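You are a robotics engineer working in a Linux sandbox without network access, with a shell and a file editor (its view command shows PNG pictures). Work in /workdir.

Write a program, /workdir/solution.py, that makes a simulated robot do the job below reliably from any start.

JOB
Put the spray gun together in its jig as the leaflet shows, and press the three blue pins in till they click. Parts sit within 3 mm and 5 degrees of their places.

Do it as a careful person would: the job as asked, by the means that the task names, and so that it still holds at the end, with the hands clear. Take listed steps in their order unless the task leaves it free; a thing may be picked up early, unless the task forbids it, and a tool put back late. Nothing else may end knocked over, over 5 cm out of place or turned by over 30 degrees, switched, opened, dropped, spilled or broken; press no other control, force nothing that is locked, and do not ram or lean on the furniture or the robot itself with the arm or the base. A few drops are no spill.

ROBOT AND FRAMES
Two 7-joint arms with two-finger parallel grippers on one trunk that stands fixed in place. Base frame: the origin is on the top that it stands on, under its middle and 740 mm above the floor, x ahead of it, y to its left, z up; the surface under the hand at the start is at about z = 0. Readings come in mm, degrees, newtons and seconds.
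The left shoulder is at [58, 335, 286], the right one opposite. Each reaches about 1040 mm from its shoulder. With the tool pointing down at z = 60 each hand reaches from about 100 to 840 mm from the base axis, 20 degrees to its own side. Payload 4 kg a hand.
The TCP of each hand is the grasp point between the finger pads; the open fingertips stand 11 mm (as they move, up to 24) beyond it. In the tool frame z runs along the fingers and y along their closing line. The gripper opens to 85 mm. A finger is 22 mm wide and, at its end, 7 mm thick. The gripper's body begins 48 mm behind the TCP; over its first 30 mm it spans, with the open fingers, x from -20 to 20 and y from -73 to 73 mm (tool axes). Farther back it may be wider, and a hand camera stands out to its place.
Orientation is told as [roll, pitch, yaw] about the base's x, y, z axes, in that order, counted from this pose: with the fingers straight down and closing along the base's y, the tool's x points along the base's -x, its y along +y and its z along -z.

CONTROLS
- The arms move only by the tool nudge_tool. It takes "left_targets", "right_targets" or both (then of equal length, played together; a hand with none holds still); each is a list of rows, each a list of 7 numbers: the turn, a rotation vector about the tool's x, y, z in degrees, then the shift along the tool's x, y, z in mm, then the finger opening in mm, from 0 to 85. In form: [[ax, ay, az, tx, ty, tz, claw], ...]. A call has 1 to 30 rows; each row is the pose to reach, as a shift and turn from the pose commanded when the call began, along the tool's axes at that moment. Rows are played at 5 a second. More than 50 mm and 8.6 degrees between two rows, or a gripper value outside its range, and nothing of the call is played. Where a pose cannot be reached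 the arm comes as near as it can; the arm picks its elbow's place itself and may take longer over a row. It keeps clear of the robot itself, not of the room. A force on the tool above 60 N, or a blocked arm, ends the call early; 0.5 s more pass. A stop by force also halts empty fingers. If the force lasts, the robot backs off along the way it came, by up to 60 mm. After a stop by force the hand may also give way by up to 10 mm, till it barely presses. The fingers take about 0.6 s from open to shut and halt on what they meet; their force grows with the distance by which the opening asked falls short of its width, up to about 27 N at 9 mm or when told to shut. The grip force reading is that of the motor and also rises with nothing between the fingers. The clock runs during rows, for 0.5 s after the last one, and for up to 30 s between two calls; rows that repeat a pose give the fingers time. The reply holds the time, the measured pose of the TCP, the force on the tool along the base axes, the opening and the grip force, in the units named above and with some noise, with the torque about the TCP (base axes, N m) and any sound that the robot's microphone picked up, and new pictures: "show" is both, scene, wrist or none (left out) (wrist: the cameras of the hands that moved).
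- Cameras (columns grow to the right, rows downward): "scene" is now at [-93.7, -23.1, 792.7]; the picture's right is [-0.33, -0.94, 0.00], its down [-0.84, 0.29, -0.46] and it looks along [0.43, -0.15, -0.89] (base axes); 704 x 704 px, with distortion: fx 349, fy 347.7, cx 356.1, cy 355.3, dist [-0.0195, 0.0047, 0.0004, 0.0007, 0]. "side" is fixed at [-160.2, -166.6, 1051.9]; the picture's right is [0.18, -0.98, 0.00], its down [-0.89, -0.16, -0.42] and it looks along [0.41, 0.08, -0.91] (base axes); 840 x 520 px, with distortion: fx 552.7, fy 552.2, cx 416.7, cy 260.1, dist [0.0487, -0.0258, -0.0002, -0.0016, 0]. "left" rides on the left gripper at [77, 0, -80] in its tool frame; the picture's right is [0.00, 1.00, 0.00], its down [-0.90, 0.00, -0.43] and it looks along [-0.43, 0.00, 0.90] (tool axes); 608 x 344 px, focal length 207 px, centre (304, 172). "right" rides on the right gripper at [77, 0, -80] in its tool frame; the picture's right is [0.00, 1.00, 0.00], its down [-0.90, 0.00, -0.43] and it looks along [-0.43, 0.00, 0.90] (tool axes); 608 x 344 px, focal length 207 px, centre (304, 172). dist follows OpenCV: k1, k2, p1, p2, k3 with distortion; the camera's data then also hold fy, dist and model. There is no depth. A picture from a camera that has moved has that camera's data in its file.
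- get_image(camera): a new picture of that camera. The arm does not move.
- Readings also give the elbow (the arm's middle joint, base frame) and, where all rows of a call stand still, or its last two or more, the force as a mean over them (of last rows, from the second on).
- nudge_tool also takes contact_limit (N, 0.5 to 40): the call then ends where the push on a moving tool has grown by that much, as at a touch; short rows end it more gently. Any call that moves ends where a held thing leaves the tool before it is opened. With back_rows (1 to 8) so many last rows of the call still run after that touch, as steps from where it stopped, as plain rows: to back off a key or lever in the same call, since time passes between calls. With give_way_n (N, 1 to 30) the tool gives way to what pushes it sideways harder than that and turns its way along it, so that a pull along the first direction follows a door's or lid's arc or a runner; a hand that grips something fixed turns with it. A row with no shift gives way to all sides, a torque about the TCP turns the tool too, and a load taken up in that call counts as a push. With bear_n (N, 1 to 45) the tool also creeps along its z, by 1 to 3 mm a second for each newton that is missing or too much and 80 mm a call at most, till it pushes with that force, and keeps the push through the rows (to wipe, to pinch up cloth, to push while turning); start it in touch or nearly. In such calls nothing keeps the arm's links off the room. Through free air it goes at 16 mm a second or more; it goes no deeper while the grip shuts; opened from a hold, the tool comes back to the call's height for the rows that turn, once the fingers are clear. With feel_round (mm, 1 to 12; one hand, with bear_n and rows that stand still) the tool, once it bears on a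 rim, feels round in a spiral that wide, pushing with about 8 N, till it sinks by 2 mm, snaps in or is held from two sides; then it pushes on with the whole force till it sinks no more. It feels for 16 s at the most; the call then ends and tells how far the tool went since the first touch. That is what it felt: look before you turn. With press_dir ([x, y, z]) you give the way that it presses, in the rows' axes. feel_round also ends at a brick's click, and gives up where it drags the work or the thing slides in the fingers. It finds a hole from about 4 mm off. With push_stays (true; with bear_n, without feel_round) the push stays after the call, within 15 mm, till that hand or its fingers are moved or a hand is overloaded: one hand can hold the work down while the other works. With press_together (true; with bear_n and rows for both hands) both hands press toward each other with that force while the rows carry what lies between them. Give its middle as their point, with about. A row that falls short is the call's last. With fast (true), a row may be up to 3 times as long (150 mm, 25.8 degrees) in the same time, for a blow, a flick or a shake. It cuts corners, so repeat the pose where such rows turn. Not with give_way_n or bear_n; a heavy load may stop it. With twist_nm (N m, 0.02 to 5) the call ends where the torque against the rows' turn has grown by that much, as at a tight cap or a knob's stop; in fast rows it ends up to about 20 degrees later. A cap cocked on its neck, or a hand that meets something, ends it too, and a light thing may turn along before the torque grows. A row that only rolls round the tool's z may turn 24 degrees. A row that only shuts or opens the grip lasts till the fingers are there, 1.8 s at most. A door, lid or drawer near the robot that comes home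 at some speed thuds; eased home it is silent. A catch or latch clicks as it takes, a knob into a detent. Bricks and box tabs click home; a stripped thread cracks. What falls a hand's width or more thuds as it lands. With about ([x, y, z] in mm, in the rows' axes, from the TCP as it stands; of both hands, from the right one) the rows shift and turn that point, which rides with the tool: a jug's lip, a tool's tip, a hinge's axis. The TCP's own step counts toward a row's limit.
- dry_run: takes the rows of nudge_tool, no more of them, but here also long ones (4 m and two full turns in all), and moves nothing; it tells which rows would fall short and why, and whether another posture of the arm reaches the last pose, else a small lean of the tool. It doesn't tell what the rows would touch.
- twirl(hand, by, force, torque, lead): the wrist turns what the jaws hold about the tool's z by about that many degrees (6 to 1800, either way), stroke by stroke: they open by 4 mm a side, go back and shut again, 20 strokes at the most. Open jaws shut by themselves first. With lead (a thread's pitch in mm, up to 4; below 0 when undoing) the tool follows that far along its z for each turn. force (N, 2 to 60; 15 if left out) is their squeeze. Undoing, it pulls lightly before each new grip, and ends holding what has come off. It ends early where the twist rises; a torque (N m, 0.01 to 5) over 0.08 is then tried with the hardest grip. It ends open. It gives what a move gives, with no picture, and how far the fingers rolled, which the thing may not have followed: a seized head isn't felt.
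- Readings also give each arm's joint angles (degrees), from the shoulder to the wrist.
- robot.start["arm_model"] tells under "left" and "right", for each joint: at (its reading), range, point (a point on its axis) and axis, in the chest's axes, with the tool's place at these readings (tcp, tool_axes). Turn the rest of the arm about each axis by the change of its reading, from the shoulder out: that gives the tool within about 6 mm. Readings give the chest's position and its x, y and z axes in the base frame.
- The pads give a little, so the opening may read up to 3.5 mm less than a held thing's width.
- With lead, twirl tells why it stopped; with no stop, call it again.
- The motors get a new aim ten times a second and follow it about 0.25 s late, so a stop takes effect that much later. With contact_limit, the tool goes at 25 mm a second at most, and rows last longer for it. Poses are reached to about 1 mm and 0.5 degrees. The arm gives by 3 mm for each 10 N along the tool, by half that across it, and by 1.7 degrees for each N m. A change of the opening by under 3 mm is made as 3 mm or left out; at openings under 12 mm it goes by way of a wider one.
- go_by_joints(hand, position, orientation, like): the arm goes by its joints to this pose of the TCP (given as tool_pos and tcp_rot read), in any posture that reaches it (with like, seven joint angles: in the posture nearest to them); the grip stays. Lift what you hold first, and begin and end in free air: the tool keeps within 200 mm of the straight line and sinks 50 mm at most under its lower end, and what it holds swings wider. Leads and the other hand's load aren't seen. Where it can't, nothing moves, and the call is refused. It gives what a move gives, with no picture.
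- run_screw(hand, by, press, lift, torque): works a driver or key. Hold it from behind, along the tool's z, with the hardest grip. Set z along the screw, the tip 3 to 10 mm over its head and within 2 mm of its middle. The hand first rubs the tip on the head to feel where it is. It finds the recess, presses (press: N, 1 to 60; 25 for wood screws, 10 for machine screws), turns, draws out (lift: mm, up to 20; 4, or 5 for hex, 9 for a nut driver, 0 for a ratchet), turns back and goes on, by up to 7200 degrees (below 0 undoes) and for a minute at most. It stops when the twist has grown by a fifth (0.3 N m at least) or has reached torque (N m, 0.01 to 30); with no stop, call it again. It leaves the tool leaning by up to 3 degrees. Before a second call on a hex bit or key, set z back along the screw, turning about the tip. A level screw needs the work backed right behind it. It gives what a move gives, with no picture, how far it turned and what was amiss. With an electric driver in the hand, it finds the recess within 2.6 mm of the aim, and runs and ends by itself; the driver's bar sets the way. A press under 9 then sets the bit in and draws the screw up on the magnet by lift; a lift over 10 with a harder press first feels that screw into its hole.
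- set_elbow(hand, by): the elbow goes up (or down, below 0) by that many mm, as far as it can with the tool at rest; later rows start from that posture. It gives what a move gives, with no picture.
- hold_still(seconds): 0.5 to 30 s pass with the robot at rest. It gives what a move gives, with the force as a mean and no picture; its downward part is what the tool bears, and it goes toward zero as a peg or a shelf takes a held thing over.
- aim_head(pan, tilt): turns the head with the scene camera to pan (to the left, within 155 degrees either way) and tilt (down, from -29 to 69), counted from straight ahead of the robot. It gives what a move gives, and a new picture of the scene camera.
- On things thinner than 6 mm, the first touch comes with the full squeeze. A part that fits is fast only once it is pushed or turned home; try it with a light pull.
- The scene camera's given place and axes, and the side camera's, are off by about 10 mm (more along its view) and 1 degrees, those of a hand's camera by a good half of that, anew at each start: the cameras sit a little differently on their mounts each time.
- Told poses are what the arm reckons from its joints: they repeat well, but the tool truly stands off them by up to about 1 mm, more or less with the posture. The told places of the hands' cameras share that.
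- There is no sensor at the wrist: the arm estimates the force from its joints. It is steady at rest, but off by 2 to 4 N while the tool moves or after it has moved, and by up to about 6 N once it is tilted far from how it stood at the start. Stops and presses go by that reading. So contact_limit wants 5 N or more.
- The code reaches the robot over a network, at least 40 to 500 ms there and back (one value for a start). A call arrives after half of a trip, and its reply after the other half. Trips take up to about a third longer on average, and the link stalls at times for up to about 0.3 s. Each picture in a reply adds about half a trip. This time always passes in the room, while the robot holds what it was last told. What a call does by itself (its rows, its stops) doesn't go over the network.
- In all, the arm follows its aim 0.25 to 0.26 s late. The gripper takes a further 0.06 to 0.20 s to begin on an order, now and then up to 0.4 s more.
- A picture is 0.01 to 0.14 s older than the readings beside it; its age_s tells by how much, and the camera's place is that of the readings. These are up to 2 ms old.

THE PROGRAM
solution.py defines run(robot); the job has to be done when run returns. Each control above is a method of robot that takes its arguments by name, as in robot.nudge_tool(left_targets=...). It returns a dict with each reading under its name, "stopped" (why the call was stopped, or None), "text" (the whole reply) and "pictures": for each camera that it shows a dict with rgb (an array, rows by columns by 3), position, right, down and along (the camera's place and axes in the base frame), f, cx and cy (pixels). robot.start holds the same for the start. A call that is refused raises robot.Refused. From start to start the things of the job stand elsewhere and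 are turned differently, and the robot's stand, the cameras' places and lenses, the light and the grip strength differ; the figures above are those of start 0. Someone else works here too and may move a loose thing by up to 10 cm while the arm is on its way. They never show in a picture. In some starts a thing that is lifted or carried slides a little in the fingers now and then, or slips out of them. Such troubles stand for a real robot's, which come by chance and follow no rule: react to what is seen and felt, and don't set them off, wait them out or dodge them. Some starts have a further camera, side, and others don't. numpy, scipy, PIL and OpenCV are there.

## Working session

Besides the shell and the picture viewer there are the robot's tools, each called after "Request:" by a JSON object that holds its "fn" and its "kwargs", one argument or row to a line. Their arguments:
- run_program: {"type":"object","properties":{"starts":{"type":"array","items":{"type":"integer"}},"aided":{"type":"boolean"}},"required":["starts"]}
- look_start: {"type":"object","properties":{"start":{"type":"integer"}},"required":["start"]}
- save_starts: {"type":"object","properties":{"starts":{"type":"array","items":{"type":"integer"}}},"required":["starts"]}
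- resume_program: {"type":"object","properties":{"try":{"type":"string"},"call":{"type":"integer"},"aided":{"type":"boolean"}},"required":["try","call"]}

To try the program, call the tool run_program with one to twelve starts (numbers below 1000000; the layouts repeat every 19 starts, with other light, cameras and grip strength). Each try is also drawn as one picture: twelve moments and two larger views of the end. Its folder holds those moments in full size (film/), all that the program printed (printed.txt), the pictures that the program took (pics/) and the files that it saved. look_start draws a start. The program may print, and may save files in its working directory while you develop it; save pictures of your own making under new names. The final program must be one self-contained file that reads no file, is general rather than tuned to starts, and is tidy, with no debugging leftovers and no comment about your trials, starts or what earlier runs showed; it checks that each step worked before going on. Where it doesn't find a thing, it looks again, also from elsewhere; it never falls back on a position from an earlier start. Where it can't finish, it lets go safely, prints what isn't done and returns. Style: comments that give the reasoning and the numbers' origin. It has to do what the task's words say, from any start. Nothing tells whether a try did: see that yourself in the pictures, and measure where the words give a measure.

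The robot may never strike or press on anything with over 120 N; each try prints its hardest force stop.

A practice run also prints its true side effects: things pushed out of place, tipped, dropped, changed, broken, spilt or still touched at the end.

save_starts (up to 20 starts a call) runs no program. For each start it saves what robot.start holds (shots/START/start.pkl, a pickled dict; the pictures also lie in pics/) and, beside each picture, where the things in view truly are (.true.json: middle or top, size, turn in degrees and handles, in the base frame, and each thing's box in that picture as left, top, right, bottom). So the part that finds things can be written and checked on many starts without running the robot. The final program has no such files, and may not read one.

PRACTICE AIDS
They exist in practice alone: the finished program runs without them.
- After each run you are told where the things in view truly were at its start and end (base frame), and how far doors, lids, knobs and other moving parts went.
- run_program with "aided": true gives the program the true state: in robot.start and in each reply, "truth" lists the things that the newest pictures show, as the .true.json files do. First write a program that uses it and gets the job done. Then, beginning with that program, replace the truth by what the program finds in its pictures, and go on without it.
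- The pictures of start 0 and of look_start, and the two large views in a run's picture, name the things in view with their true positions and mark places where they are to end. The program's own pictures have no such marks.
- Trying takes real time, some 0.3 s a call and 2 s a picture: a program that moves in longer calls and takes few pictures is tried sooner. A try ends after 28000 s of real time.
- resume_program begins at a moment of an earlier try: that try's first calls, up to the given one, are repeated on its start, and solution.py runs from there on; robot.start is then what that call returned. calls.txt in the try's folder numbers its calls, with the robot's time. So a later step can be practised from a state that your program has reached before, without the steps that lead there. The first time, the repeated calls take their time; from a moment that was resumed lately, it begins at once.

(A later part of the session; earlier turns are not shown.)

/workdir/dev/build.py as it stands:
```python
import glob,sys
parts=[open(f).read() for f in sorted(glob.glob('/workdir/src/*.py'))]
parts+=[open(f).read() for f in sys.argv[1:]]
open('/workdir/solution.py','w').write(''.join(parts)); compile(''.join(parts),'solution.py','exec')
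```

Request:
{"fn": "run_program", "kwargs": {
  "starts": [113,117,118,119,120,121,122,123,124,125],
  "aided": true
}}

```text
start 113: the program ran to its end; ended at 668 s after 212 calls; force stops 0; side effects: none; picture: runs/042_start113/film.png
truly, at the start (base frame, mm): safety catch middle [244.0, 172.0, 10.0], turned 172.0 degrees; trigger middle [131.0, -26.0, 10.0], turned -98.0 degrees; gun valve middle [277.0, -5.0, 10.0], turned -90.0 degrees; gun cover middle [393.0, -581.0, 7.0], turned -145.0 degrees; trigger spring middle [297.0, 72.0, 25.0], turned -87.0 degrees; push pin middle [106.0, 30.0, 6.0], turned -37.0 degrees; push pin middle [120.0, -245.0, 6.0], turned -86.0 degrees; push pin middle [31.0, -190.0, 6.0], turned 125.0 degrees; leaflet middle [507.0, -200.0, 133.0], turned -88.0 degrees; gun shell middle [264.0, -249.0, 20.0], turned -90.0 degrees; parts block middle [275.0, 71.0, 11.0], turned -87.0 degrees; pump manifold middle [340.0, 280.0, 28.0], turned -90.0 degrees
truly, at the end (base frame, mm): safety catch middle [197.0, -275.0, 19.0], turned -91.0 degrees; trigger middle [254.0, -248.0, 20.0], turned -91.0 degrees; gun valve middle [249.0, -227.0, 20.0], turned -91.0 degrees; gun cover middle [264.0, -248.0, 27.0], turned -90.0 degrees; trigger spring middle [320.0, -228.0, 20.0], turned -91.0 degrees; push pin middle [327.0, -311.0, 25.0], turned 76.0 degrees; push pin middle [324.0, -175.0, 25.0], turned 109.0 degrees; push pin middle [197.0, -326.0, 25.0], turned 84.0 degrees; ceramic plunger middle [240.0, 685.0, 20.0], turned -90.0 degrees; ceramic plunger middle [240.0, 743.0, 20.0], turned -90.0 degrees; ceramic plunger middle [240.0, 801.0, 20.0], turned -90.0 degrees; brass ring middle [170.0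, 355.0, 5.0], turned -90.0 degrees; plunger seal middle [240.0, 355.0, 5.0], turned -90.0 degrees; leaflet middle [529.0, 520.0, 133.0], turned -90.0 degrees
#212 The spray gun is put together. [668s 298MB]

start 117: the program ran to its end; ended at 610 s after 191 calls; force stops 0; side effects: none; picture: runs/042_start117/film.png
truly, at the start (base frame, mm): safety catch middle [226.0, -46.0, 10.0], turned -39.0 degrees; trigger middle [192.0, -191.0, 10.0], turned 160.0 degrees; gun valve middle [374.0, 78.0, 10.0], turned -92.0 degrees; gun cover middle [205.0, -502.0, 7.0], turned 14.0 degrees; trigger spring middle [359.0, 107.0, 25.0], turned -108.0 degrees; push pin middle [380.0, -59.0, 6.0], turned -135.0 degrees; push pin middle [325.0, 216.0, 6.0], turned 153.0 degrees; push pin middle [166.0, 78.0, 6.0], turned 174.0 degrees; pump manifold middle [440.0, 330.0, 28.0], turned -90.0 degrees; plunger seal middle [340.0, 277.0, 5.0], turned -90.0 degrees; plunger seal middle [340.0, 341.0, 5.0], turned -90.0 degrees; leaflet middle [610.0, -220.0, 133.0], turned -94.0 degrees; plunger seal middle [340.0, 405.0, 5.0], turned -90.0 degrees; gun shell middle [364.0, -199.0, 20.0], turned -90.0 degrees; brass ring middle [270.0, 277.0, 5.0], turned -90.0 degrees; brass ring middle [270.0, 341.0, 5.0], turned -90.0 degrees
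truly, at the end (base frame, mm): safety catch middle [298.0, -226.0, 19.0], turned -90.0 degrees; trigger middle [354.0, -198.0, 20.0], turned -91.0 degrees; gun valve middle [349.0, -177.0, 20.0], turned -90.0 degrees; gun cover middle [364.0, -199.0, 27.0], turned -90.0 degrees; trigger spring middle [419.0, -178.0, 20.0], turned -90.0 degrees; push pin middle [423.0, -125.0, 25.0], turned 112.0 degrees; push pin middle [298.0, -277.0, 25.0], turned 130.0 degrees; push pin middle [428.0, -261.0, 25.0], turned 131.0 degrees; brass ring middle [270.0, 405.0, 5.0], turned -90.0 degrees; plunger seal middle [340.0, 405.0, 5.0], turned -90.0 degrees
#191 The spray gun is put together. [610s 316MB]

start 118: the program ran to its end; ended at 625 s after 231 calls; force stops 0; side effects: none; picture: runs/042_start118/film.png
truly, at the start (base frame, mm): safety catch middle [122.0, 219.0, 10.0], turned 76.0 degrees; trigger middle [340.0, 42.0, 10.0], turned -77.0 degrees; gun valve middle [377.0, 95.0, 10.0], turned -90.0 degrees; gun cover middle [295.0, -458.0, 7.0], turned 172.0 degrees; trigger spring middle [414.0, 173.0, 25.0], turned -87.0 degrees; push pin middle [163.0, -131.0, 6.0], turned 63.0 degrees; push pin middle [101.0, 118.0, 6.0], turned 128.0 degrees; push pin middle [377.0, 274.0, 6.0], turned -67.0 degrees; pump manifold middle [440.0, 380.0, 28.0], turned -90.0 degrees; plunger seal middle [340.0, 327.0, 5.0], turned -90.0 degrees; parts block middle [392.0, 172.0, 11.0], turned -87.0 degrees; plunger seal middle [340.0, 391.0, 5.0], turned -90.0 degrees; brass ring middle [270.0, 327.0, 5.0], turned -90.0 degrees; plunger seal middle [340.0, 455.0, 5.0], turned -90.0 degrees; brass ring middle [270.0, 391.0, 5.0], turned -90.0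 degrees; brass ring middle [270.0, 455.0, 5.0], turned -90.0 degrees
truly, at the end (base frame, mm): safety catch middle [298.0, -175.0, 19.0], turned -91.0 degrees; trigger middle [354.0, -148.0, 20.0], turned -91.0 degrees; gun valve middle [349.0, -127.0, 20.0], turned -90.0 degrees; gun cover middle [365.0, -148.0, 27.0], turned -90.0 degrees; trigger spring middle [419.0, -128.0, 20.0], turned -90.0 degrees; push pin middle [423.0, -75.0, 25.0], turned 179.0 degrees; push pin middle [428.0, -211.0, 25.0], turned 128.0 degrees; push pin middle [298.0, -226.0, 25.0], turned -37.0 degrees; ceramic plunger middle [340.0, 785.0, 20.0], turned -90.0 degrees; brass ring middle [270.0, 455.0, 5.0], turned -90.0 degrees; ceramic plunger middle [340.0, 843.0, 20.0], turned -90.0 degrees; plunger seal middle [340.0, 455.0, 5.0], turned -90.0 degrees; brass ring middle [270.0, 391.0, 5.0], turned -90.0 degrees; ceramic plunger middle [340.0, 901.0, 20.0], turned -90.0 degrees
#231 The spray gun is put together. [625s 307MB]

start 119: the program ran to its end; ended at 921 s after 308 calls; force stops 0; side effects: none; picture: runs/042_start119/film.png
truly, at the start (base frame, mm): safety catch middle [355.0, 234.0, 10.0], turned -20.0 degrees; trigger middle [109.0, -8.0, 10.0], turned -30.0 degrees; gun valve middle [327.0, 95.0, 10.0], turned -90.0 degrees; gun cover middle [285.0, -426.0, 7.0], turned -117.0 degrees; trigger spring middle [335.0, 111.0, 25.0], turned -64.0 degrees; push pin middle [230.0, 250.0, 6.0], turned 161.0 degrees; push pin middle [182.0, -34.0, 6.0], turned 121.0 degrees; push pin middle [463.0, 244.0, 6.0], turned -93.0 degrees; leaflet middle [551.0, -78.0, 133.0], turned -92.0 degrees; gun shell middle [314.0, -149.0, 20.0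], turned -90.0 degrees; pump manifold middle [390.0, 380.0, 28.0], turned -90.0 degrees; plunger seal middle [290.0, 327.0, 5.0], turned -90.0 degrees; parts block middle [315.0, 102.0, 11.0], turned -64.0 degrees; plunger seal middle [290.0, 391.0, 5.0], turned -90.0 degrees; plunger seal middle [290.0, 455.0, 5.0], turned -90.0 degrees; brass ring middle [220.0, 327.0, 5.0], turned -90.0 degrees
truly, at the end (base frame, mm): safety catch middle [247.0, -176.0, 19.0], turned -91.0 degrees; trigger middle [304.0, -148.0, 20.0], turned -91.0 degrees; gun valve middle [299.0, -127.0, 20.0], turned -90.0 degrees; gun cover middle [314.0, -149.0, 27.0], turned -90.0 degrees; trigger spring middle [369.0, -130.0, 20.0], turned -90.0 degrees; push pin middle [377.0, -212.0, 25.0], turned 128.0 degrees; push pin middle [373.0, -76.0, 25.0], turned 99.0 degrees; push pin middle [247.0, -227.0, 25.0], turned 57.0 degrees; brass ring middle [220.0, 455.0, 5.0], turned -90.0 degrees; ceramic plunger middle [290.0, 843.0, 20.0], turned -90.0 degrees; plunger seal middle [290.0, 455.0, 5.0], turned -90.0 degrees; brass ring middle [220.0, 391.0, 5.0], turned -90.0 degrees; ceramic plunger middle [290.0, 901.0, 20.0], turned -90.0 degrees; plunger seal middle [290.0, 391.0, 5.0], turned -90.0 degrees
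#56 the trigger slipped out of the fingers. | #134 stopped (right hand): the held thing left the tool. | #147 stopped (right hand): the held thing left the tool. | #176 stopped (left hand): the held thing left the tool. | #307 The spray gun is put together. [921s 299MB]

start 120: the program ran to its end; ended at 846 s after 282 calls; force stops 0; side effects: none; picture: runs/042_start120/film.png
truly, at the start (base frame, mm): safety catch middle [218.0, 24.0, 10.0], turned 117.0 degrees; trigger middle [355.0, 134.0, 10.0], turned -91.0 degrees; gun valve middle [400.0, 165.0, 10.0], turned -89.0 degrees; gun cover middle [307.0, -383.0, 7.0], turned 136.0 degrees; trigger spring middle [329.0, 222.0, 25.0], turned -90.0 degrees; push pin middle [177.0, 294.0, 6.0], turned 2.0 degrees; push pin middle [493.0, 3.0, 6.0], turned -97.0 degrees; push pin middle [145.0, 79.0, 6.0], turned -104.0 degrees; leaflet middle [621.0, -91.0, 133.0], turned -92.0 degrees; gun shell middle [364.0, -99.0, 20.0], turned -90.0 degrees; parts block middle [307.0, 222.0, 11.0], turned -90.0 degrees; plunger seal middle [340.0, 377.0, 5.0], turned -90.0 degrees; pump manifold middle [440.0, 430.0, 28.0], turned -90.0 degrees; brass ring middle [270.0, 377.0, 5.0], turned -90.0 degrees; plunger seal middle [340.0, 441.0, 5.0], turned -90.0 degrees; brass ring middle [270.0, 441.0, 5.0], turned -90.0 degrees
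truly, at the end (base frame, mm): safety catch middle [297.0, -125.0, 19.0], turned -90.0 degrees; trigger middle [354.0, -98.0, 20.0], turned -91.0 degrees; gun valve middle [349.0, -77.0, 20.0], turned -91.0 degrees; gun cover middle [364.0, -98.0, 27.0], turned -91.0 degrees; trigger spring middle [420.0, -79.0, 20.0], turned -90.0 degrees; push pin middle [297.0, -176.0, 25.0], turned -100.0 degrees; push pin middle [424.0, -25.0, 25.0], turned 144.0 degrees; push pin middle [427.0, -161.0, 25.0], turned 123.0 degrees; brass ring middle [270.0, 505.0, 5.0], turned -90.0 degrees; plunger seal middle [340.0, 505.0, 5.0], turned -90.0 degrees; brass ring middle [270.0, 441.0, 5.0], turned -90.0 degrees; plunger seal middle [340.0, 441.0, 5.0], turned -90.0 degrees; brass ring middle [270.0, 377.0, 5.0], turned -90.0 degrees; ceramic plunger middle [340.0, 893.0, 20.0], turned -90.0 degrees
#40 stopped (right hand): the held thing left the tool. | #280 The spray gun is put together. [846s 303MB]

start 121: the program ran to its end; ended at 495 s after 173 calls; force stops 0; side effects: none; picture: runs/042_start121/film.png
truly, at the start (base frame, mm): safety catch middle [209.0, 172.0, 10.0], turned 1.0 degrees; trigger middle [235.0, -25.0, 10.0], turned -89.0 degrees; gun valve middle [377.0, 45.0, 10.0], turned -90.0 degrees; gun cover middle [352.0, -504.0, 7.0], turned -30.0 degrees; trigger spring middle [387.0, 125.0, 25.0], turned -90.0 degrees; push pin middle [512.0, 209.0, 6.0], turned 88.0 degrees; push pin middle [232.0, 23.0, 6.0], turned 155.0 degrees; push pin middle [530.0, 57.0, 6.0], turned -89.0 degrees; leaflet middle [596.0, -184.0, 133.0], turned -89.0 degrees; gun shell middle [364.0, -199.0, 20.0], turned -90.0 degrees; parts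 block middle [365.0, 125.0, 11.0], turned -90.0 degrees; pump manifold middle [440.0, 330.0, 28.0], turned -90.0 degrees; plunger seal middle [340.0, 277.0, 5.0], turned -90.0 degrees; brass ring middle [270.0, 277.0, 5.0], turned -90.0 degrees; plunger seal middle [340.0, 341.0, 5.0], turned -90.0 degrees; brass ring middle [270.0, 341.0, 5.0], turned -90.0 degrees
truly, at the end (base frame, mm): safety catch middle [298.0, -226.0, 19.0], turned -91.0 degrees; trigger middle [354.0, -198.0, 20.0], turned -90.0 degrees; gun valve middle [349.0, -177.0, 20.0], turned -90.0 degrees; gun cover middle [365.0, -199.0, 27.0], turned -90.0 degrees; trigger spring middle [420.0, -178.0, 20.0], turned -90.0 degrees; push pin middle [298.0, -277.0, 25.0], turned 127.0 degrees; push pin middle [423.0, -125.0, 25.0], turned 150.0 degrees; push pin middle [428.0, -261.0, 25.0], turned 132.0 degrees; ceramic plunger middle [340.0, 851.0, 20.0], turned -90.0 degrees; brass ring middle [270.0, 405.0, 5.0], turned -90.0 degrees; plunger seal middle [340.0, 405.0, 5.0], turned -90.0 degrees
#173 The spray gun is put together. [495s 309MB]

start 122: the program ran to its end; ended at 744 s after 247 calls; force stops 0; side effects: none; picture: runs/042_start122/film.png
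truly, at the start (base frame, mm): safety catch middle [105.0, -1.0, 10.0], turned -144.0 degrees; trigger middle [263.0, 24.0, 10.0], turned 89.0 degrees; gun valve middle [392.0, 163.0, 10.0], turned -98.0 degrees; gun cover middle [320.0, -436.0, 7.0], turned 40.0 degrees; trigger spring middle [402.0, 184.0, 25.0], turned -65.0 degrees; push pin middle [252.0, 330.0, 6.0], turned -66.0 degrees; push pin middle [156.0, -71.0, 6.0], turned -34.0 degrees; push pin middle [191.0, 86.0, 6.0], turned -107.0 degrees; leaflet middle [629.0, -100.0, 133.0], turned -90.0 degrees; gun shell middle [364.0, -99.0, 20.0], turned -90.0 degrees; parts block middle [382.0, 174.0, 11.0], turned -65.0 degrees; plunger seal middle [340.0, 377.0, 5.0], turned -90.0 degrees; pump manifold middle [440.0, 430.0, 28.0], turned -90.0 degrees; brass ring middle [270.0, 377.0, 5.0], turned -90.0 degrees; plunger seal middle [340.0, 441.0, 5.0], turned -90.0 degrees; brass ring middle [270.0, 441.0, 5.0], turned -90.0 degrees
truly, at the end (base frame, mm): safety catch middle [298.0, -127.0, 19.0], turned -90.0 degrees; trigger middle [354.0, -98.0, 20.0], turned -90.0 degrees; gun valve middle [349.0, -78.0, 20.0], turned -90.0 degrees; gun cover middle [364.0, -99.0, 27.0], turned -90.0 degrees; trigger spring middle [419.0, -78.0, 20.0], turned -90.0 degrees; push pin middle [298.0, -178.0, 25.0], turned 156.0 degrees; push pin middle [422.0, -25.0, 25.0], turned -136.0 degrees; push pin middle [428.0, -161.0, 25.0], turned 138.0 degrees; brass ring middle [270.0, 505.0, 5.0], turned -90.0 degrees; plunger seal middle [340.0, 505.0, 5.0], turned -90.0 degrees; brass ring middle [270.0, 441.0, 5.0], turned -90.0 degrees; plunger seal middle [340.0, 441.0, 5.0], turned -90.0 degrees; brass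 ring middle [270.0, 377.0, 5.0], turned -90.0 degrees
#121 the cover slipped out of the fingers. | #247 The spray gun is put together. [743s 330MB]

start 123: the program ran to its end; ended at 616 s after 200 calls; force stops 0; side effects: none; picture: runs/042_start123/film.png
truly, at the start (base frame, mm): safety catch middle [146.0, -152.0, 10.0], turned 37.0 degrees; trigger middle [296.0, -15.0, 10.0], turned -97.0 degrees; gun valve middle [377.0, -5.0, 10.0], turned -90.0 degrees; gun cover middle [228.0, -461.0, 7.0], turned 86.0 degrees; trigger spring middle [370.0, 94.0, 25.0], turned -81.0 degrees; push pin middle [173.0, -51.0, 6.0], turned 41.0 degrees; push pin middle [140.0, 121.0, 6.0], turned 151.0 degrees; push pin middle [211.0, -177.0, 6.0], turned 175.0 degrees; leaflet middle [605.0, -297.0, 133.0], turned -87.0 degrees; gun shell middle [364.0, -249.0, 20.0], turned -90.0 degrees; parts block middle [348.0, 90.0, 11.0], turned -81.0 degrees; pump manifold middle [440.0, 280.0, 28.0], turned -90.0 degrees; plunger seal middle [340.0, 227.0, 5.0], turned -90.0 degrees; plunger seal middle [340.0, 291.0, 5.0], turned -90.0 degrees
truly, at the end (base frame, mm): safety catch middle [298.0, -276.0, 19.0], turned -92.0 degrees; trigger middle [354.0, -248.0, 20.0], turned -91.0 degrees; gun valve middle [350.0, -226.0, 20.0], turned -90.0 degrees; gun cover middle [364.0, -248.0, 27.0], turned -90.0 degrees; trigger spring middle [420.0, -228.0, 20.0], turned -90.0 degrees; push pin middle [428.0, -311.0, 25.0], turned 111.0 degrees; push pin middle [298.0, -327.0, 25.0], turned -73.0 degrees; push pin middle [423.0, -175.0, 26.0], turned -116.0 degrees; ceramic plunger middle [340.0, 801.0, 20.0], turned -90.0 degrees
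#39 stopped (left hand): the held thing left the tool. | #200 The spray gun is put together. [616s 300MB]

start 124: the program ran to its end; ended at 625 s after 193 calls; force stops 0; side effects: none; picture: runs/042_start124/film.png
truly, at the start (base frame, mm): safety catch middle [392.0, 200.0, 10.0], turned -9.0 degrees; trigger middle [159.0, -68.0, 10.0], turned -46.0 degrees; gun valve middle [373.0, 37.0, 10.0], turned -92.0 degrees; gun cover middle [326.0, -462.0, 7.0], turned -158.0 degrees; trigger spring middle [410.0, 73.0, 25.0], turned -109.0 degrees; push pin middle [93.0, 57.0, 6.0], turned 153.0 degrees; push pin middle [214.0, 219.0, 6.0], turned 30.0 degrees; push pin middle [499.0, -112.0, 6.0], turned -65.0 degrees; pump manifold middle [440.0, 330.0, 28.0], turned -90.0 degrees; plunger seal middle [340.0, 277.0, 5.0], turned -90.0 degrees; plunger seal middle [340.0, 341.0, 5.0], turned -90.0 degrees; leaflet middle [629.0, -200.0, 133.0], turned -90.0 degrees; plunger seal middle [340.0, 405.0, 5.0], turned -90.0 degrees; gun shell middle [364.0, -199.0, 20.0], turned -90.0 degrees; brass ring middle [270.0, 277.0, 5.0], turned -90.0 degrees; brass ring middle [270.0, 341.0, 5.0], turned -90.0 degrees
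truly, at the end (base frame, mm): safety catch middle [298.0, -226.0, 19.0], turned -90.0 degrees; trigger middle [354.0, -198.0, 20.0], turned -90.0 degrees; gun valve middle [350.0, -177.0, 20.0], turned -90.0 degrees; gun cover middle [364.0, -198.0, 27.0], turned -90.0 degrees; trigger spring middle [420.0, -179.0, 20.0], turned -90.0 degrees; push pin middle [428.0, -261.0, 25.0], turned 128.0 degrees; push pin middle [298.0, -277.0, 26.0], turned -71.0 degrees; push pin middle [423.0, -125.0, 25.0], turned 120.0 degrees; brass ring middle [270.0, 405.0, 5.0], turned -90.0 degrees; plunger seal middle [340.0, 405.0, 5.0], turned -90.0 degrees
#119 the fingers don't get down to the pin 1. | #191 The spray gun is put together. [624s 299MB]

start 125: the program ran to its end; ended at 509 s after 196 calls; force stops 0; side effects: none; picture: runs/042_start125/film.png
truly, at the start (base frame, mm): safety catch middle [169.0, 239.0, 10.0], turned 97.0 degrees; trigger middle [369.0, 120.0, 10.0], turned -109.0 degrees; gun valve middle [382.0, 137.0, 10.0], turned -88.0 degrees; gun cover middle [362.0, -406.0, 7.0], turned 16.0 degrees; trigger spring middle [422.0, 232.0, 25.0], turned -90.0 degrees; push pin middle [103.0, -11.0, 6.0], turned 32.0 degrees; push pin middle [238.0, 254.0, 6.0], turned 95.0 degrees; push pin middle [211.0, 81.0, 6.0], turned -19.0 degrees; pump manifold middle [440.0, 430.0, 28.0], turned -90.0 degrees; plunger seal middle [340.0, 441.0, 5.0], turned -90.0 degrees; gun shell middle [364.0, -99.0, 20.0], turned -90.0 degrees; plunger seal middle [340.0, 377.0, 5.0], turned -90.0 degrees; plunger seal middle [340.0, 505.0, 5.0], turned -90.0 degrees; brass ring middle [270.0, 441.0, 5.0], turned -90.0 degrees; brass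 ring middle [270.0, 377.0, 5.0], turned -90.0 degrees; brass ring middle [270.0, 505.0, 5.0], turned -90.0 degrees
truly, at the end (base frame, mm): safety catch middle [298.0, -127.0, 19.0], turned -91.0 degrees; trigger middle [354.0, -98.0, 20.0], turned -90.0 degrees; gun valve middle [348.0, -78.0, 20.0], turned -90.0 degrees; gun cover middle [364.0, -99.0, 27.0], turned -89.0 degrees; trigger spring middle [420.0, -77.0, 20.0], turned -90.0 degrees; push pin middle [422.0, -25.0, 25.0], turned -179.0 degrees; push pin middle [298.0, -178.0, 26.0], turned -54.0 degrees; push pin middle [428.0, -161.0, 26.0], turned 118.0 degrees; brass ring middle [270.0, 505.0, 5.0], turned -90.0 degrees; plunger seal middle [340.0, 505.0, 5.0], turned -90.0 degrees; brass ring middle [270.0, 441.0, 5.0], turned -90.0 degrees; ceramic plunger middle [340.0, 835.0, 20.0], turned -90.0 degrees; plunger seal middle [340.0, 441.0, 5.0], turned -90.0 degrees; brass ring middle [270.0, 377.0, 5.0], turned -90.0 degrees; ceramic plunger middle [340.0, 893.0, 20.0], turned -90.0 degrees
#194 The spray gun is put together. [509s 290MB]
```

```bash
cd /workdir && python3 dev/build.py && cp solution.py tmp/final_b.py && rm -rf tmp/src_b && cp -r src tmp/src_b && python3 -c "import ast;ast.parse(open('solution.py').read())" && grep -n -i -E "truth|pickle|open\(|debug|trial|start [0-9]" solution.py; wc solution.py
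```

```text
  2441  16196 122823 solution.py
```

Request:
{"fn": "run_program", "kwargs": {
  "starts": [127,128,129,130,131,132,133,134,135,136]
}}

```text
start 127: the program ran to its end; ended at 727 s after 260 calls; force stops 0; side effects: none; picture: runs/043_start127/film.png
truly, at the start (base frame, mm): safety catch middle [44.0, -84.0, 10.0], turned -141.0 degrees; trigger middle [196.0, 31.0, 10.0], turned -88.0 degrees; gun valve middle [278.0, 64.0, 10.0], turned -90.0 degrees; gun cover middle [244.0, -521.0, 7.0], turned 177.0 degrees; trigger spring middle [328.0, 126.0, 25.0], turned -85.0 degrees; push pin middle [146.0, 92.0, 6.0], turned -65.0 degrees; push pin middle [147.0, 202.0, 6.0], turned 81.0 degrees; push pin middle [75.0, 75.0, 6.0], turned -35.0 degrees; leaflet middle [503.0, -209.0, 133.0], turned -91.0 degrees; pump manifold middle [340.0, 330.0, 28.0], turned -90.0 degrees; parts block middle [306.0, 124.0, 11.0], turned -85.0 degrees; plunger seal middle [240.0, 277.0, 5.0], turned -90.0 degrees; gun shell middle [264.0, -199.0, 20.0], turned -90.0 degrees; plunger seal middle [240.0, 341.0, 5.0], turned -90.0 degrees; leaflet middle [529.0, 570.0, 133.0], turned -90.0 degrees; plunger seal middle [240.0, 405.0, 5.0], turned -90.0 degrees
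truly, at the end (base frame, mm): safety catch middle [197.0, -225.0, 19.0], turned -92.0 degrees; trigger middle [253.0, -198.0, 20.0], turned -91.0 degrees; gun valve middle [250.0, -176.0, 20.0], turned -91.0 degrees; gun cover middle [264.0, -198.0, 27.0], turned -91.0 degrees; trigger spring middle [320.0, -178.0, 20.0], turned -91.0 degrees; push pin middle [324.0, -125.0, 25.0], turned 140.0 degrees; push pin middle [197.0, -276.0, 25.0], turned 80.0 degrees; push pin middle [327.0, -261.0, 25.0], turned 99.0 degrees; ceramic plunger middle [240.0, 793.0, 20.0], turned -90.0 degrees; ceramic plunger middle [240.0, 851.0, 20.0], turned -90.0 degrees; brass ring middle [170.0, 405.0, 5.0], turned -90.0 degrees; plunger seal middle [240.0, 405.0, 5.0], turned -90.0 degrees; leaflet middle [529.0, 570.0, 133.0], turned -90.0 degrees; brass ring middle [170.0, 341.0, 5.0], turned -90.0 degrees
Setback: the safety catch slipped out of the fingers.
The spray gun is put together.

start 128: the program ran to its end; ended at 678 s after 257 calls; force stops 0; side effects: none; picture: runs/043_start128/film.png
truly, at the start (base frame, mm): safety catch middle [396.0, 206.0, 10.0], turned -64.0 degrees; trigger middle [166.0, -6.0, 10.0], turned -68.0 degrees; gun valve middle [327.0, 45.0, 10.0], turned -90.0 degrees; gun cover middle [275.0, -560.0, 7.0], turned 9.0 degrees; trigger spring middle [337.0, 131.0, 25.0], turned -91.0 degrees; push pin middle [72.0, 143.0, 6.0], turned -137.0 degrees; push pin middle [81.0, 93.0, 6.0], turned -180.0 degrees; push pin middle [561.0, 30.0, 6.0], turned -162.0 degrees; leaflet middle [563.0, -228.0, 133.0], turned -86.0 degrees; pump manifold middle [390.0, 330.0, 28.0], turned -90.0 degrees; gun shell middle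 [314.0, -199.0, 20.0], turned -90.0 degrees; plunger seal middle [290.0, 277.0, 5.0], turned -90.0 degrees; plunger seal middle [290.0, 341.0, 5.0], turned -90.0 degrees; parts block middle [315.0, 131.0, 11.0], turned -91.0 degrees; plunger seal middle [290.0, 405.0, 5.0], turned -90.0 degrees; leaflet middle [579.0, 570.0, 133.0], turned -90.0 degrees
truly, at the end (base frame, mm): safety catch middle [247.0, -227.0, 19.0], turned -90.0 degrees; trigger middle [304.0, -199.0, 20.0], turned -90.0 degrees; gun valve middle [299.0, -177.0, 20.0], turned -90.0 degrees; gun cover middle [314.0, -199.0, 27.0], turned -90.0 degrees; trigger spring middle [369.0, -178.0, 20.0], turned -91.0 degrees; push pin middle [378.0, -261.0, 25.0], turned -88.0 degrees; push pin middle [372.0, -125.0, 25.0], turned 158.0 degrees; push pin middle [248.0, -277.0, 25.0], turned 54.0 degrees; ceramic plunger middle [290.0, 735.0, 20.0], turned -90.0 degrees; ceramic plunger middle [290.0, 793.0, 20.0], turned -90.0 degrees; ceramic plunger middle [290.0, 851.0, 20.0], turned -90.0 degrees; brass ring middle [220.0, 405.0, 5.0], turned -90.0 degrees; plunger seal middle [290.0, 405.0, 5.0], turned -90.0 degrees
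Setback: the fingers don't get down to the cover.
The spray gun is put together.

start 129: the program ran to its end; ended at 621 s after 216 calls; force stops 0; side effects: none; picture: runs/043_start129/film.png
truly, at the start (base frame, mm): safety catch middle [182.0, 148.0, 10.0], turned -64.0 degrees; trigger middle [262.0, -39.0, 10.0], turned -87.0 degrees; gun valve middle [328.0, 14.0, 10.0], turned -89.0 degrees; gun cover middle [166.0, -515.0, 7.0], turned -20.0 degrees; trigger spring middle [376.0, 70.0, 25.0], turned -86.0 degrees; push pin middle [167.0, 4.0, 6.0], turned 149.0 degrees; push pin middle [113.0, -105.0, 6.0], turned -86.0 degrees; push pin middle [473.0, 145.0, 6.0], turned 177.0 degrees; leaflet middle [569.0, -229.0, 133.0], turned -88.0 degrees; gun shell middle [314.0, -249.0, 20.0], turned -90.0 degrees; pump manifold middle [390.0, 280.0, 28.0], turned -90.0 degrees; parts block middle [354.0, 69.0, 11.0], turned -86.0 degrees; plunger seal middle [290.0, 227.0, 5.0], turned -90.0 degrees; plunger seal middle [290.0, 291.0, 5.0], turned -90.0 degrees; brass ring middle [220.0, 227.0, 5.0], turned -90.0 degrees; plunger seal middle [290.0, 355.0, 5.0], turned -90.0 degrees
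truly, at the end (base frame, mm): safety catch middle [248.0, -275.0, 19.0], turned -91.0 degrees; trigger middle [304.0, -248.0, 20.0], turned -90.0 degrees; gun valve middle [299.0, -227.0, 20.0], turned -90.0 degrees; gun cover middle [314.0, -248.0, 27.0], turned -90.0 degrees; trigger spring middle [370.0, -228.0, 20.0], turned 90.0 degrees; push pin middle [378.0, -311.0, 25.0], turned -102.0 degrees; push pin middle [373.0, -175.0, 25.0], turned 164.0 degrees; push pin middle [248.0, -326.0, 25.0], turned -40.0 degrees; ceramic plunger middle [290.0, 685.0, 20.0], turned -90.0 degrees; ceramic plunger middle [290.0, 743.0, 20.0], turned -90.0 degrees; ceramic plunger middle [290.0, 801.0, 20.0], turned -90.0 degrees; brass ring middle [220.0, 355.0, 5.0], turned -90.0 degrees
Setback: the trigger isn't where it was.
Setback: stopped (right hand): the held thing left the tool.
The spray gun is put together.

start 130: the program ran to its end; ended at 967 s after 315 calls; force stops 0; side effects: none; picture: runs/043_start130/film.png
truly, at the start (base frame, mm): safety catch middle [198.0, -173.0, 10.0], turned -65.0 degrees; trigger middle [324.0, -59.0, 10.0], turned -85.0 degrees; gun valve middle [363.0, -5.0, 10.0], turned -86.0 degrees; gun cover middle [353.0, -492.0, 7.0], turned -92.0 degrees; trigger spring middle [352.0, 73.0, 25.0], turned -87.0 degrees; push pin middle [370.0, 183.0, 6.0], turned 35.0 degrees; push pin middle [494.0, -136.0, 6.0], turned -160.0 degrees; push pin middle [160.0, -90.0, 6.0], turned -17.0 degrees; leaflet middle [626.0, -234.0, 133.0], turned -89.0 degrees; gun shell middle [364.0, -249.0, 20.0], turned -90.0 degrees; parts block middle [330.0, 72.0, 11.0], turned -87.0 degrees; pump manifold middle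 [440.0, 280.0, 28.0], turned -90.0 degrees; plunger seal middle [340.0, 227.0, 5.0], turned -90.0 degrees
truly, at the end (base frame, mm): safety catch middle [297.0, -275.0, 19.0], turned -90.0 degrees; trigger middle [354.0, -250.0, 20.0], turned -89.0 degrees; gun valve middle [349.0, -227.0, 20.0], turned -91.0 degrees; gun cover middle [364.0, -248.0, 27.0], turned -90.0 degrees; trigger spring middle [420.0, -229.0, 20.0], turned -90.0 degrees; push pin middle [427.0, -311.0, 25.0], turned -109.0 degrees; push pin middle [297.0, -326.0, 26.0], turned 129.0 degrees; push pin middle [423.0, -175.0, 25.0], turned -104.0 degrees; ceramic plunger middle [340.0, 685.0, 20.0], turned -90.0 degrees; ceramic plunger middle [340.0, 743.0, 20.0], turned -90.0 degrees; ceramic plunger middle [340.0, 801.0, 20.0], turned -90.0 degrees
Setback: stopped (right hand): the held thing left the tool.
Setback: the fingers don't get down to the valve.
Setback: the fingers don't get down to the valve.
Setback: stopped (left hand): the held thing left the tool.
Setback: the valve slipped out of the fingers.
Setback: stopped (left hand): the held thing left the tool.
The spray gun is put together.

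start 131: the program ran to its end; ended at 627 s after 224 calls; force stops 0; side effects: none; picture: runs/043_start131/film.png
truly, at the start (base frame, mm): safety catch middle [171.0, 49.0, 10.0], turned -69.0 degrees; trigger middle [203.0, -133.0, 10.0], turned -153.0 degrees; gun valve middle [377.0, 45.0, 10.0], turned -90.0 degrees; gun cover middle [279.0, -533.0, 7.0], turned 17.0 degrees; trigger spring middle [364.0, 51.0, 25.0], turned -87.0 degrees; push pin middle [538.0, 42.0, 6.0], turned 50.0 degrees; push pin middle [496.0, 229.0, 6.0], turned 101.0 degrees; push pin middle [444.0, 191.0, 6.0], turned -145.0 degrees; pump manifold middle [440.0, 330.0, 28.0], turned -90.0 degrees; leaflet middle [600.0, -215.0, 133.0], turned -88.0 degrees; gun shell middle [364.0, -199.0, 20.0], turned -90.0 degrees; plunger seal middle [340.0, 277.0, 5.0], turned -90.0 degrees; plunger seal middle [340.0, 341.0, 5.0], turned -90.0 degrees; plunger seal middle [340.0, 405.0, 5.0], turned -90.0 degrees; brass ring middle [270.0, 277.0, 5.0], turned -90.0 degrees; parts block middle [342.0, 50.0, 11.0], turned -87.0 degrees
truly, at the end (base frame, mm): safety catch middle [297.0, -226.0, 19.0], turned -90.0 degrees; trigger middle [354.0, -199.0, 20.0], turned -91.0 degrees; gun valve middle [348.0, -178.0, 20.0], turned -90.0 degrees; gun cover middle [364.0, -199.0, 27.0], turned -90.0 degrees; trigger spring middle [419.0, -179.0, 20.0], turned -90.0 degrees; push pin middle [422.0, -125.0, 25.0], turned -175.0 degrees; push pin middle [297.0, -277.0, 25.0], turned 121.0 degrees; push pin middle [427.0, -261.0, 25.0], turned -126.0 degrees; ceramic plunger middle [340.0, 851.0, 20.0], turned -90.0 degrees; brass ring middle [270.0, 405.0,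 5.0], turned -90.0 degrees; plunger seal middle [340.0, 405.0, 5.0], turned -90.0 degrees
The spray gun is put together.

start 132: the program ran to its end; ended at 787 s after 281 calls; force stops 0; side effects: none; picture: runs/043_start132/film.png
truly, at the start (base frame, mm): safety catch middle [244.0, 172.0, 10.0], turned 172.0 degrees; trigger middle [131.0, -26.0, 10.0], turned -98.0 degrees; gun valve middle [277.0, -5.0, 10.0], turned -90.0 degrees; gun cover middle [393.0, -581.0, 7.0], turned -145.0 degrees; trigger spring middle [297.0, 72.0, 25.0], turned -87.0 degrees; push pin middle [106.0, 30.0, 6.0], turned -37.0 degrees; push pin middle [120.0, -245.0, 6.0], turned -86.0 degrees; push pin middle [31.0, -190.0, 6.0], turned 125.0 degrees; leaflet middle [507.0, -200.0, 133.0], turned -88.0 degrees; gun shell middle [264.0, -249.0, 20.0], turned -90.0 degrees; parts block middle [275.0, 71.0, 11.0], turned -87.0 degrees; pump manifold middle [340.0, 280.0, 28.0], turned -90.0 degrees
truly, at the end (base frame, mm): safety catch middle [197.0, -277.0, 19.0], turned -90.0 degrees; trigger middle [253.0, -248.0, 20.0], turned -90.0 degrees; gun valve middle [248.0, -228.0, 20.0], turned -90.0 degrees; gun cover middle [264.0, -249.0, 27.0], turned -90.0 degrees; trigger spring middle [319.0, -228.0, 20.0], turned -89.0 degrees; push pin middle [198.0, -328.0, 25.0], turned 99.0 degrees; push pin middle [322.0, -175.0, 25.0], turned -39.0 degrees; push pin middle [328.0, -311.0, 26.0], turned 126.0 degrees; ceramic plunger middle [240.0, 685.0, 20.0], turned -90.0 degrees; ceramic plunger middle [240.0, 801.0, 20.0], turned -90.0 degrees; brass ring middle [170.0, 355.0, 5.0], turned -90.0 degrees; plunger seal middle [240.0, 355.0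, 5.0], turned -90.0 degrees; leaflet middle [529.0, 520.0, 133.0], turned -90.0 degrees
Setback: the valve doesn't seem to sit right.
Setback: the fingers don't get down to the valve.
Setback: the fingers don't get down to the valve.
Setback: the fingers don't get down to the valve.
Setback: the pin 1 isn't where it was.
The spray gun is put together.

start 133: the program ran to its end; ended at 663 s after 202 calls; force stops 0; side effects: none; picture: runs/043_start133/film.png
truly, at the start (base frame, mm): safety catch middle [162.0, -141.0, 10.0], turned 101.0 degrees; trigger middle [322.0, 221.0, 10.0], turned 88.0 degrees; gun valve middle [471.0, 55.0, 10.0], turned -91.0 degrees; gun cover middle [264.0, -448.0, 7.0], turned 7.0 degrees; trigger spring middle [507.0, 132.0, 25.0], turned -95.0 degrees; push pin middle [326.0, 29.0, 6.0], turned -3.0 degrees; push pin middle [101.0, 185.0, 6.0], turned 50.0 degrees; push pin middle [112.0, 47.0, 6.0], turned -118.0 degrees; leaflet middle [609.0, -291.0, 133.0], turned -85.0 degrees; parts block middle [485.0, 134.0, 11.0], turned -95.0 degrees; gun shell middle [364.0, -199.0, 20.0], turned -90.0 degrees; pump manifold middle [440.0, 330.0, 28.0], turned -90.0 degrees; plunger seal middle [340.0, 277.0, 5.0], turned -90.0 degrees; brass ring middle [270.0, 277.0, 5.0], turned -90.0 degrees; plunger seal middle [340.0, 341.0, 5.0], turned -90.0 degrees; brass ring middle [270.0, 341.0, 5.0], turned -90.0 degrees
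truly, at the end (base frame, mm): safety catch middle [298.0, -225.0, 19.0], turned -90.0 degrees; trigger middle [354.0, -198.0, 20.0], turned -91.0 degrees; gun valve middle [350.0, -177.0, 20.0], turned -90.0 degrees; gun cover middle [365.0, -198.0, 27.0], turned -90.0 degrees; trigger spring middle [420.0, -179.0, 20.0], turned -90.0 degrees; push pin middle [424.0, -125.0, 25.0], turned 126.0 degrees; push pin middle [298.0, -276.0, 26.0], turned -38.0 degrees; push pin middle [428.0, -261.0, 26.0], turned -89.0 degrees; ceramic plunger middle [340.0, 735.0, 20.0], turned -90.0 degrees; brass ring middle [270.0, 405.0, 5.0], turned -90.0 degrees; plunger seal middle [340.0, 405.0, 5.0], turned -90.0 degrees
The spray gun is put together.

start 134: the program ran to its end; ended at 658 s after 236 calls; force stops 0; side effects: none; picture: runs/043_start134/film.png
truly, at the start (base frame, mm): safety catch middle [218.0, 65.0, 10.0], turned -68.0 degrees; trigger middle [349.0, 30.0, 10.0], turned -89.0 degrees; gun valve middle [377.0, 45.0, 10.0], turned -90.0 degrees; gun cover middle [243.0, -554.0, 7.0], turned 96.0 degrees; trigger spring middle [407.0, 121.0, 25.0], turned -92.0 degrees; push pin middle [430.0, 193.0, 6.0], turned -41.0 degrees; push pin middle [233.0, -106.0, 6.0], turned 68.0 degrees; push pin middle [173.0, 174.0, 6.0], turned -48.0 degrees; pump manifold middle [440.0, 330.0, 28.0], turned -90.0 degrees; parts block middle [385.0, 122.0, 11.0], turned -92.0 degrees; leaflet middle [603.0, -239.0, 133.0], turned -87.0 degrees; plunger seal middle [340.0, 277.0, 5.0], turned -90.0 degrees; gun shell middle [364.0, -199.0, 20.0], turned -90.0 degrees; plunger seal middle [340.0, 341.0, 5.0], turned -90.0 degrees; brass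 ring middle [270.0, 277.0, 5.0], turned -90.0 degrees; plunger seal middle [340.0, 405.0, 5.0], turned -90.0 degrees
truly, at the end (base frame, mm): safety catch middle [298.0, -226.0, 19.0], turned -91.0 degrees; trigger middle [354.0, -198.0, 20.0], turned -90.0 degrees; gun valve middle [349.0, -177.0, 20.0], turned -90.0 degrees; gun cover middle [365.0, -198.0, 27.0], turned -90.0 degrees; trigger spring middle [420.0, -179.0, 20.0], turned -90.0 degrees; push pin middle [298.0, -277.0, 26.0], turned -81.0 degrees; push pin middle [424.0, -125.0, 25.0], turned 116.0 degrees; push pin middle [428.0, -261.0, 25.0], turned 53.0 degrees; ceramic plunger middle [340.0, 851.0, 20.0], turned -90.0 degrees; brass ring middle [270.0, 405.0, 5.0], turned -90.0 degrees; plunger seal middle [340.0, 405.0, 5.0], turned -90.0 degrees
Setback: stopped (right hand): the held thing left the tool.
Setback: the cover slipped out of the fingers.
Setback: the pin 2 slipped out of the fingers.
The spray gun is put together.

start 135: the program ran to its end; ended at 563 s after 197 calls; force stops 0; side effects: none; picture: runs/043_start135/film.png
truly, at the start (base frame, mm): safety catch middle [184.0, 5.0, 10.0], turned -108.0 degrees; trigger middle [502.0, -62.0, 10.0], turned 2.0 degrees; gun valve middle [377.0, 95.0, 10.0], turned -90.0 degrees; gun cover middle [315.0, -458.0, 7.0], turned 113.0 degrees; trigger spring middle [373.0, 127.0, 25.0], turned -109.0 degrees; push pin middle [93.0, 79.0, 6.0], turned 55.0 degrees; push pin middle [191.0, 238.0, 6.0], turned 106.0 degrees; push pin middle [168.0, -136.0, 6.0], turned 172.0 degrees; pump manifold middle [440.0, 380.0, 28.0], turned -90.0 degrees; leaflet middle [629.0, -150.0, 133.0], turned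 -90.0 degrees; gun shell middle [364.0, -149.0, 20.0], turned -90.0 degrees; leaflet middle [629.0, 620.0, 133.0], turned -90.0 degrees; plunger seal middle [340.0, 391.0, 5.0], turned -90.0 degrees; plunger seal middle [340.0, 327.0, 5.0], turned -90.0 degrees; plunger seal middle [340.0, 455.0, 5.0], turned -90.0 degrees; brass ring middle [270.0, 391.0, 5.0], turned -90.0 degrees
truly, at the end (base frame, mm): safety catch middle [298.0, -175.0, 19.0], turned -90.0 degrees; trigger middle [354.0, -148.0, 20.0], turned -91.0 degrees; gun valve middle [349.0, -127.0, 20.0], turned -90.0 degrees; gun cover middle [365.0, -148.0, 27.0], turned -90.0 degrees; trigger spring middle [421.0, -128.0, 20.0], turned -90.0 degrees; push pin middle [428.0, -211.0, 25.0], turned 86.0 degrees; push pin middle [298.0, -226.0, 25.0], turned -52.0 degrees; push pin middle [423.0, -75.0, 25.0], turned 155.0 degrees; brass ring middle [270.0, 455.0, 5.0], turned -90.0 degrees; plunger seal middle [340.0, 455.0, 5.0], turned -90.0 degrees; brass ring middle [270.0, 391.0, 5.0], turned -90.0 degrees; ceramic plunger middle [340.0, 901.0, 20.0], turned -90.0 degrees
The spray gun is put together.

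start 136: the program ran to its end; ended at 810 s after 273 calls; force stops 0; side effects: none; picture: runs/043_start136/film.png
truly, at the start (base frame, mm): safety catch middle [226.0, -46.0, 10.0], turned -39.0 degrees; trigger middle [193.0, -191.0, 10.0], turned 160.0 degrees; gun valve middle [374.0, 79.0, 10.0], turned -92.0 degrees; gun cover middle [205.0, -502.0, 7.0], turned 14.0 degrees; trigger spring middle [359.0, 107.0, 25.0], turned -108.0 degrees; push pin middle [380.0, -59.0, 6.0], turned -135.0 degrees; push pin middle [325.0, 216.0, 6.0], turned 153.0 degrees; push pin middle [166.0, 78.0, 6.0], turned 174.0 degrees; leaflet middle [610.0, -220.0, 133.0], turned -94.0 degrees; pump manifold middle [440.0, 330.0, 28.0], turned -90.0 degrees; parts block middle [338.0, 114.0, 11.0], turned -108.0 degrees; gun shell middle [364.0, -199.0, 20.0], turned -90.0 degrees; plunger seal middle [340.0, 277.0, 5.0], turned -90.0 degrees; plunger seal middle [340.0, 341.0, 5.0], turned -90.0 degrees; brass ring middle [270.0, 277.0, 5.0], turned -90.0 degrees; brass ring middle [270.0, 341.0, 5.0], turned -90.0 degrees
truly, at the end (base frame, mm): safety catch middle [297.0, -226.0, 19.0], turned -88.0 degrees; trigger middle [353.0, -198.0, 20.0], turned -90.0 degrees; gun valve middle [348.0, -177.0, 20.0], turned -90.0 degrees; gun cover middle [364.0, -199.0, 27.0], turned -90.0 degrees; trigger spring middle [420.0, -178.0, 20.0], turned -90.0 degrees; push pin middle [422.0, -125.0, 25.0], turned 107.0 degrees; push pin middle [428.0, -261.0, 26.0], turned 128.0 degrees; push pin middle [298.0, -278.0, 25.0], turned 88.0 degrees; ceramic plunger middle [340.0, 851.0, 20.0], turned -90.0 degrees; brass ring middle [270.0, 405.0,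 5.0], turned -90.0 degrees; plunger seal middle [340.0, 405.0, 5.0], turned -90.0 degrees
Setback: stopped (right hand): the held thing left the tool.
Setback: stopped (right hand): the held thing left the tool.
Setback: the cover doesn't go down to its place.
Setback: the cover doesn't go down to its place.
Setback: stopped (left hand): the held thing left the tool.
The spray gun is put together.
```

```bash
cd /workdir && for f in runs/03[3-9]*/log.txt runs/04[0-2]*/log.txt; do echo "$(basename $(dirname $f)) $(grep 'TRUTH trigger spring' $f | tail -1 | sed 's/.*spring//') $(awk '/===== spring/{f=1} /===== valve/{f=0} f' $f | grep -c Setback)"; done | awk '{y=$5; gsub(",","",y); if (y+0>-60 || y+0<-120) print}'; ls runs/03[3-9]*/log.txt runs/04[0-2]*/log.txt | wc -l; ls runs/043_start129 runs/043_start129/film
```

```text
034_start107  [522, -119, 20, 180, 1] 0
034_start126  [521, -120, 20, -180, 1] 0
034_start88  [521, -119, 20, -180, 1] 0
035_start145  [521, -120, 20, -180, 0] 0
035_start164  [521, -120, 21, 180, 0] 0
036_start183  [522, -120, 21, 180, 1] 0
036_start202  [521, -120, 21, 0, 179] 1
038_start97  0
039_start112  0
040_start102  0
040_start104  0
57
runs/043_start129:
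calls.txt
film
film.png
pics
printed.txt
solution.py

runs/043_start129/film:
00_0s.png
01_18s.png
02_52s.png
03_91s.png
04_122s.png
05_160s.png
06_218s.png
07_275s.png
08_331s.png
09_417s.png
10_520s.png
11_621s.png
```

View /workdir/runs/043_start129/film.png

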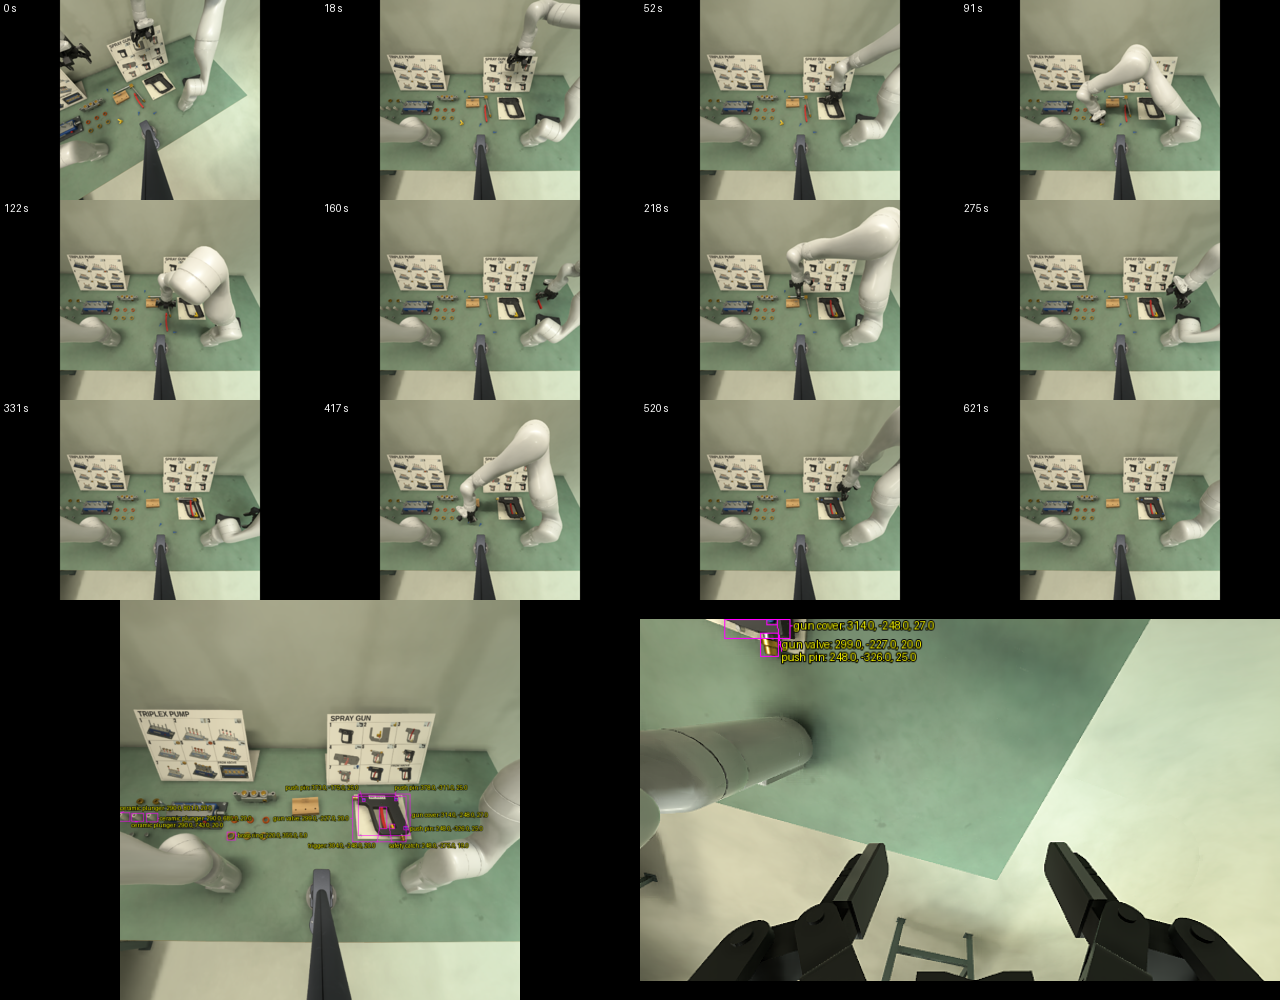

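```bash
cd /workdir && ls runs/043_start132/pics | grep png | tr '\n' ' '; sed -n 60,150p runs/043_start132/calls.txt | awk '{printf "%s:%s ", $1, substr($4,1,2)}'
```

```text
000_left.png 000_right.png 000_scene.png 000_side.png 001_scene.png 002_scene.png 006_scene.png 008_right.png 011_right.png 015_right.png 019_right.png 020_scene.png 023_scene.png 028_left.png 031_left.png 034_left.png 037_left.png 038_scene.png 041_left.png 044_left.png 053_left.png 058_left.png 061_left.png 064_left.png 070_left.png 074_left.png 078_left.png 081_left.png 088_left.png 092_left.png 097_left.png 101_left.png 104_left.png 106_left.png 112_left.png 117_left.png 119_left.png 121_left.png 123_left.png 125_left.png 132_left.png 134_left.png 136_left.png 139_left.png 145_left.png 148_left.png 150_left.png 155_right.png 162_right.png 166_right.png 168_right.png 171_right.png 179_right.png 183_right.png 187_right.png 189_right.png 191_right.png 193_right.png 195_right.png 197_right.png 199_right.png 205_left.png 216_left.png 221_left.png 223_left.png 229_left.png 235_left.png 241_left.png 243_left.png 253_left.png 255_left.png 257_left.png 268_left.png 272_left.png 281_left.png 286_left.png 295_left.png 297_left.png 301_left.png 310_left.png 314_left.png 60:ge 61:go 62:ge 63:nu 64:nu 65:nu 66:go 67:go 68:ge 69:nu 70:nu 71:go 72:ge 73:nu 74:nu 75:go 76:ge 77:nu 78:nu 79:nu 80:ge 81:go 82:ge 83:go 84:ge 85:nu 86:nu 87:nu 88:go 89:ge 90:nu 91:nu 92:nu 93:ge 94:go 95:ge 96:go 97:ge 98:go 99:ge 100:go 101:ge 102:nu 103:nu 104:nu 105:nu 106:go 107:ge 108:go 109:ge 110:go 111:ge 112:go 113:ge 114:nu 115:nu 116:nu 117:nu 118:go 119:ge 120:go 121:ge 122:go 123:ge 124:go 125:go 126:go 127:ge 128:nu 129:nu 130:nu 131:nu 132:go 133:ge 134:go 135:go 136:ge 137:go 138:ge 139:go 140:go 141:ge 142:nu 143:nu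 144:nu 145:go 146:go 147:go 148:ge 149:nu 150:nu 
```

```bash
cd /workdir && cat > tmp/m.py <<'E'
import sys,cv2,glob,numpy as np
run=sys.argv[1]; ims=[]
for n in sys.argv[2:]:
    f=glob.glob(f'runs/{run}/pics/{int(n):03d}_*.png')[0]; im=cv2.imread(f)
    im=np.uint8(255*(im/255.)**.75); im=cv2.resize(im,(608,344)); cv2.putText(im,n,(4,16),0,.6,(0,0,255),2); ims.append(im)
while len(ims)%3: ims.append(0*ims[0])
cv2.imwrite('tmp/a.png',np.vstack([np.hstack(ims[i:i+3]) for i in range(0,len(ims),3)]))
E
python3 tmp/m.py 043_start132 106 112 117 119 123 125 132 136 139 145 150 162
```

```text
(no output)
```

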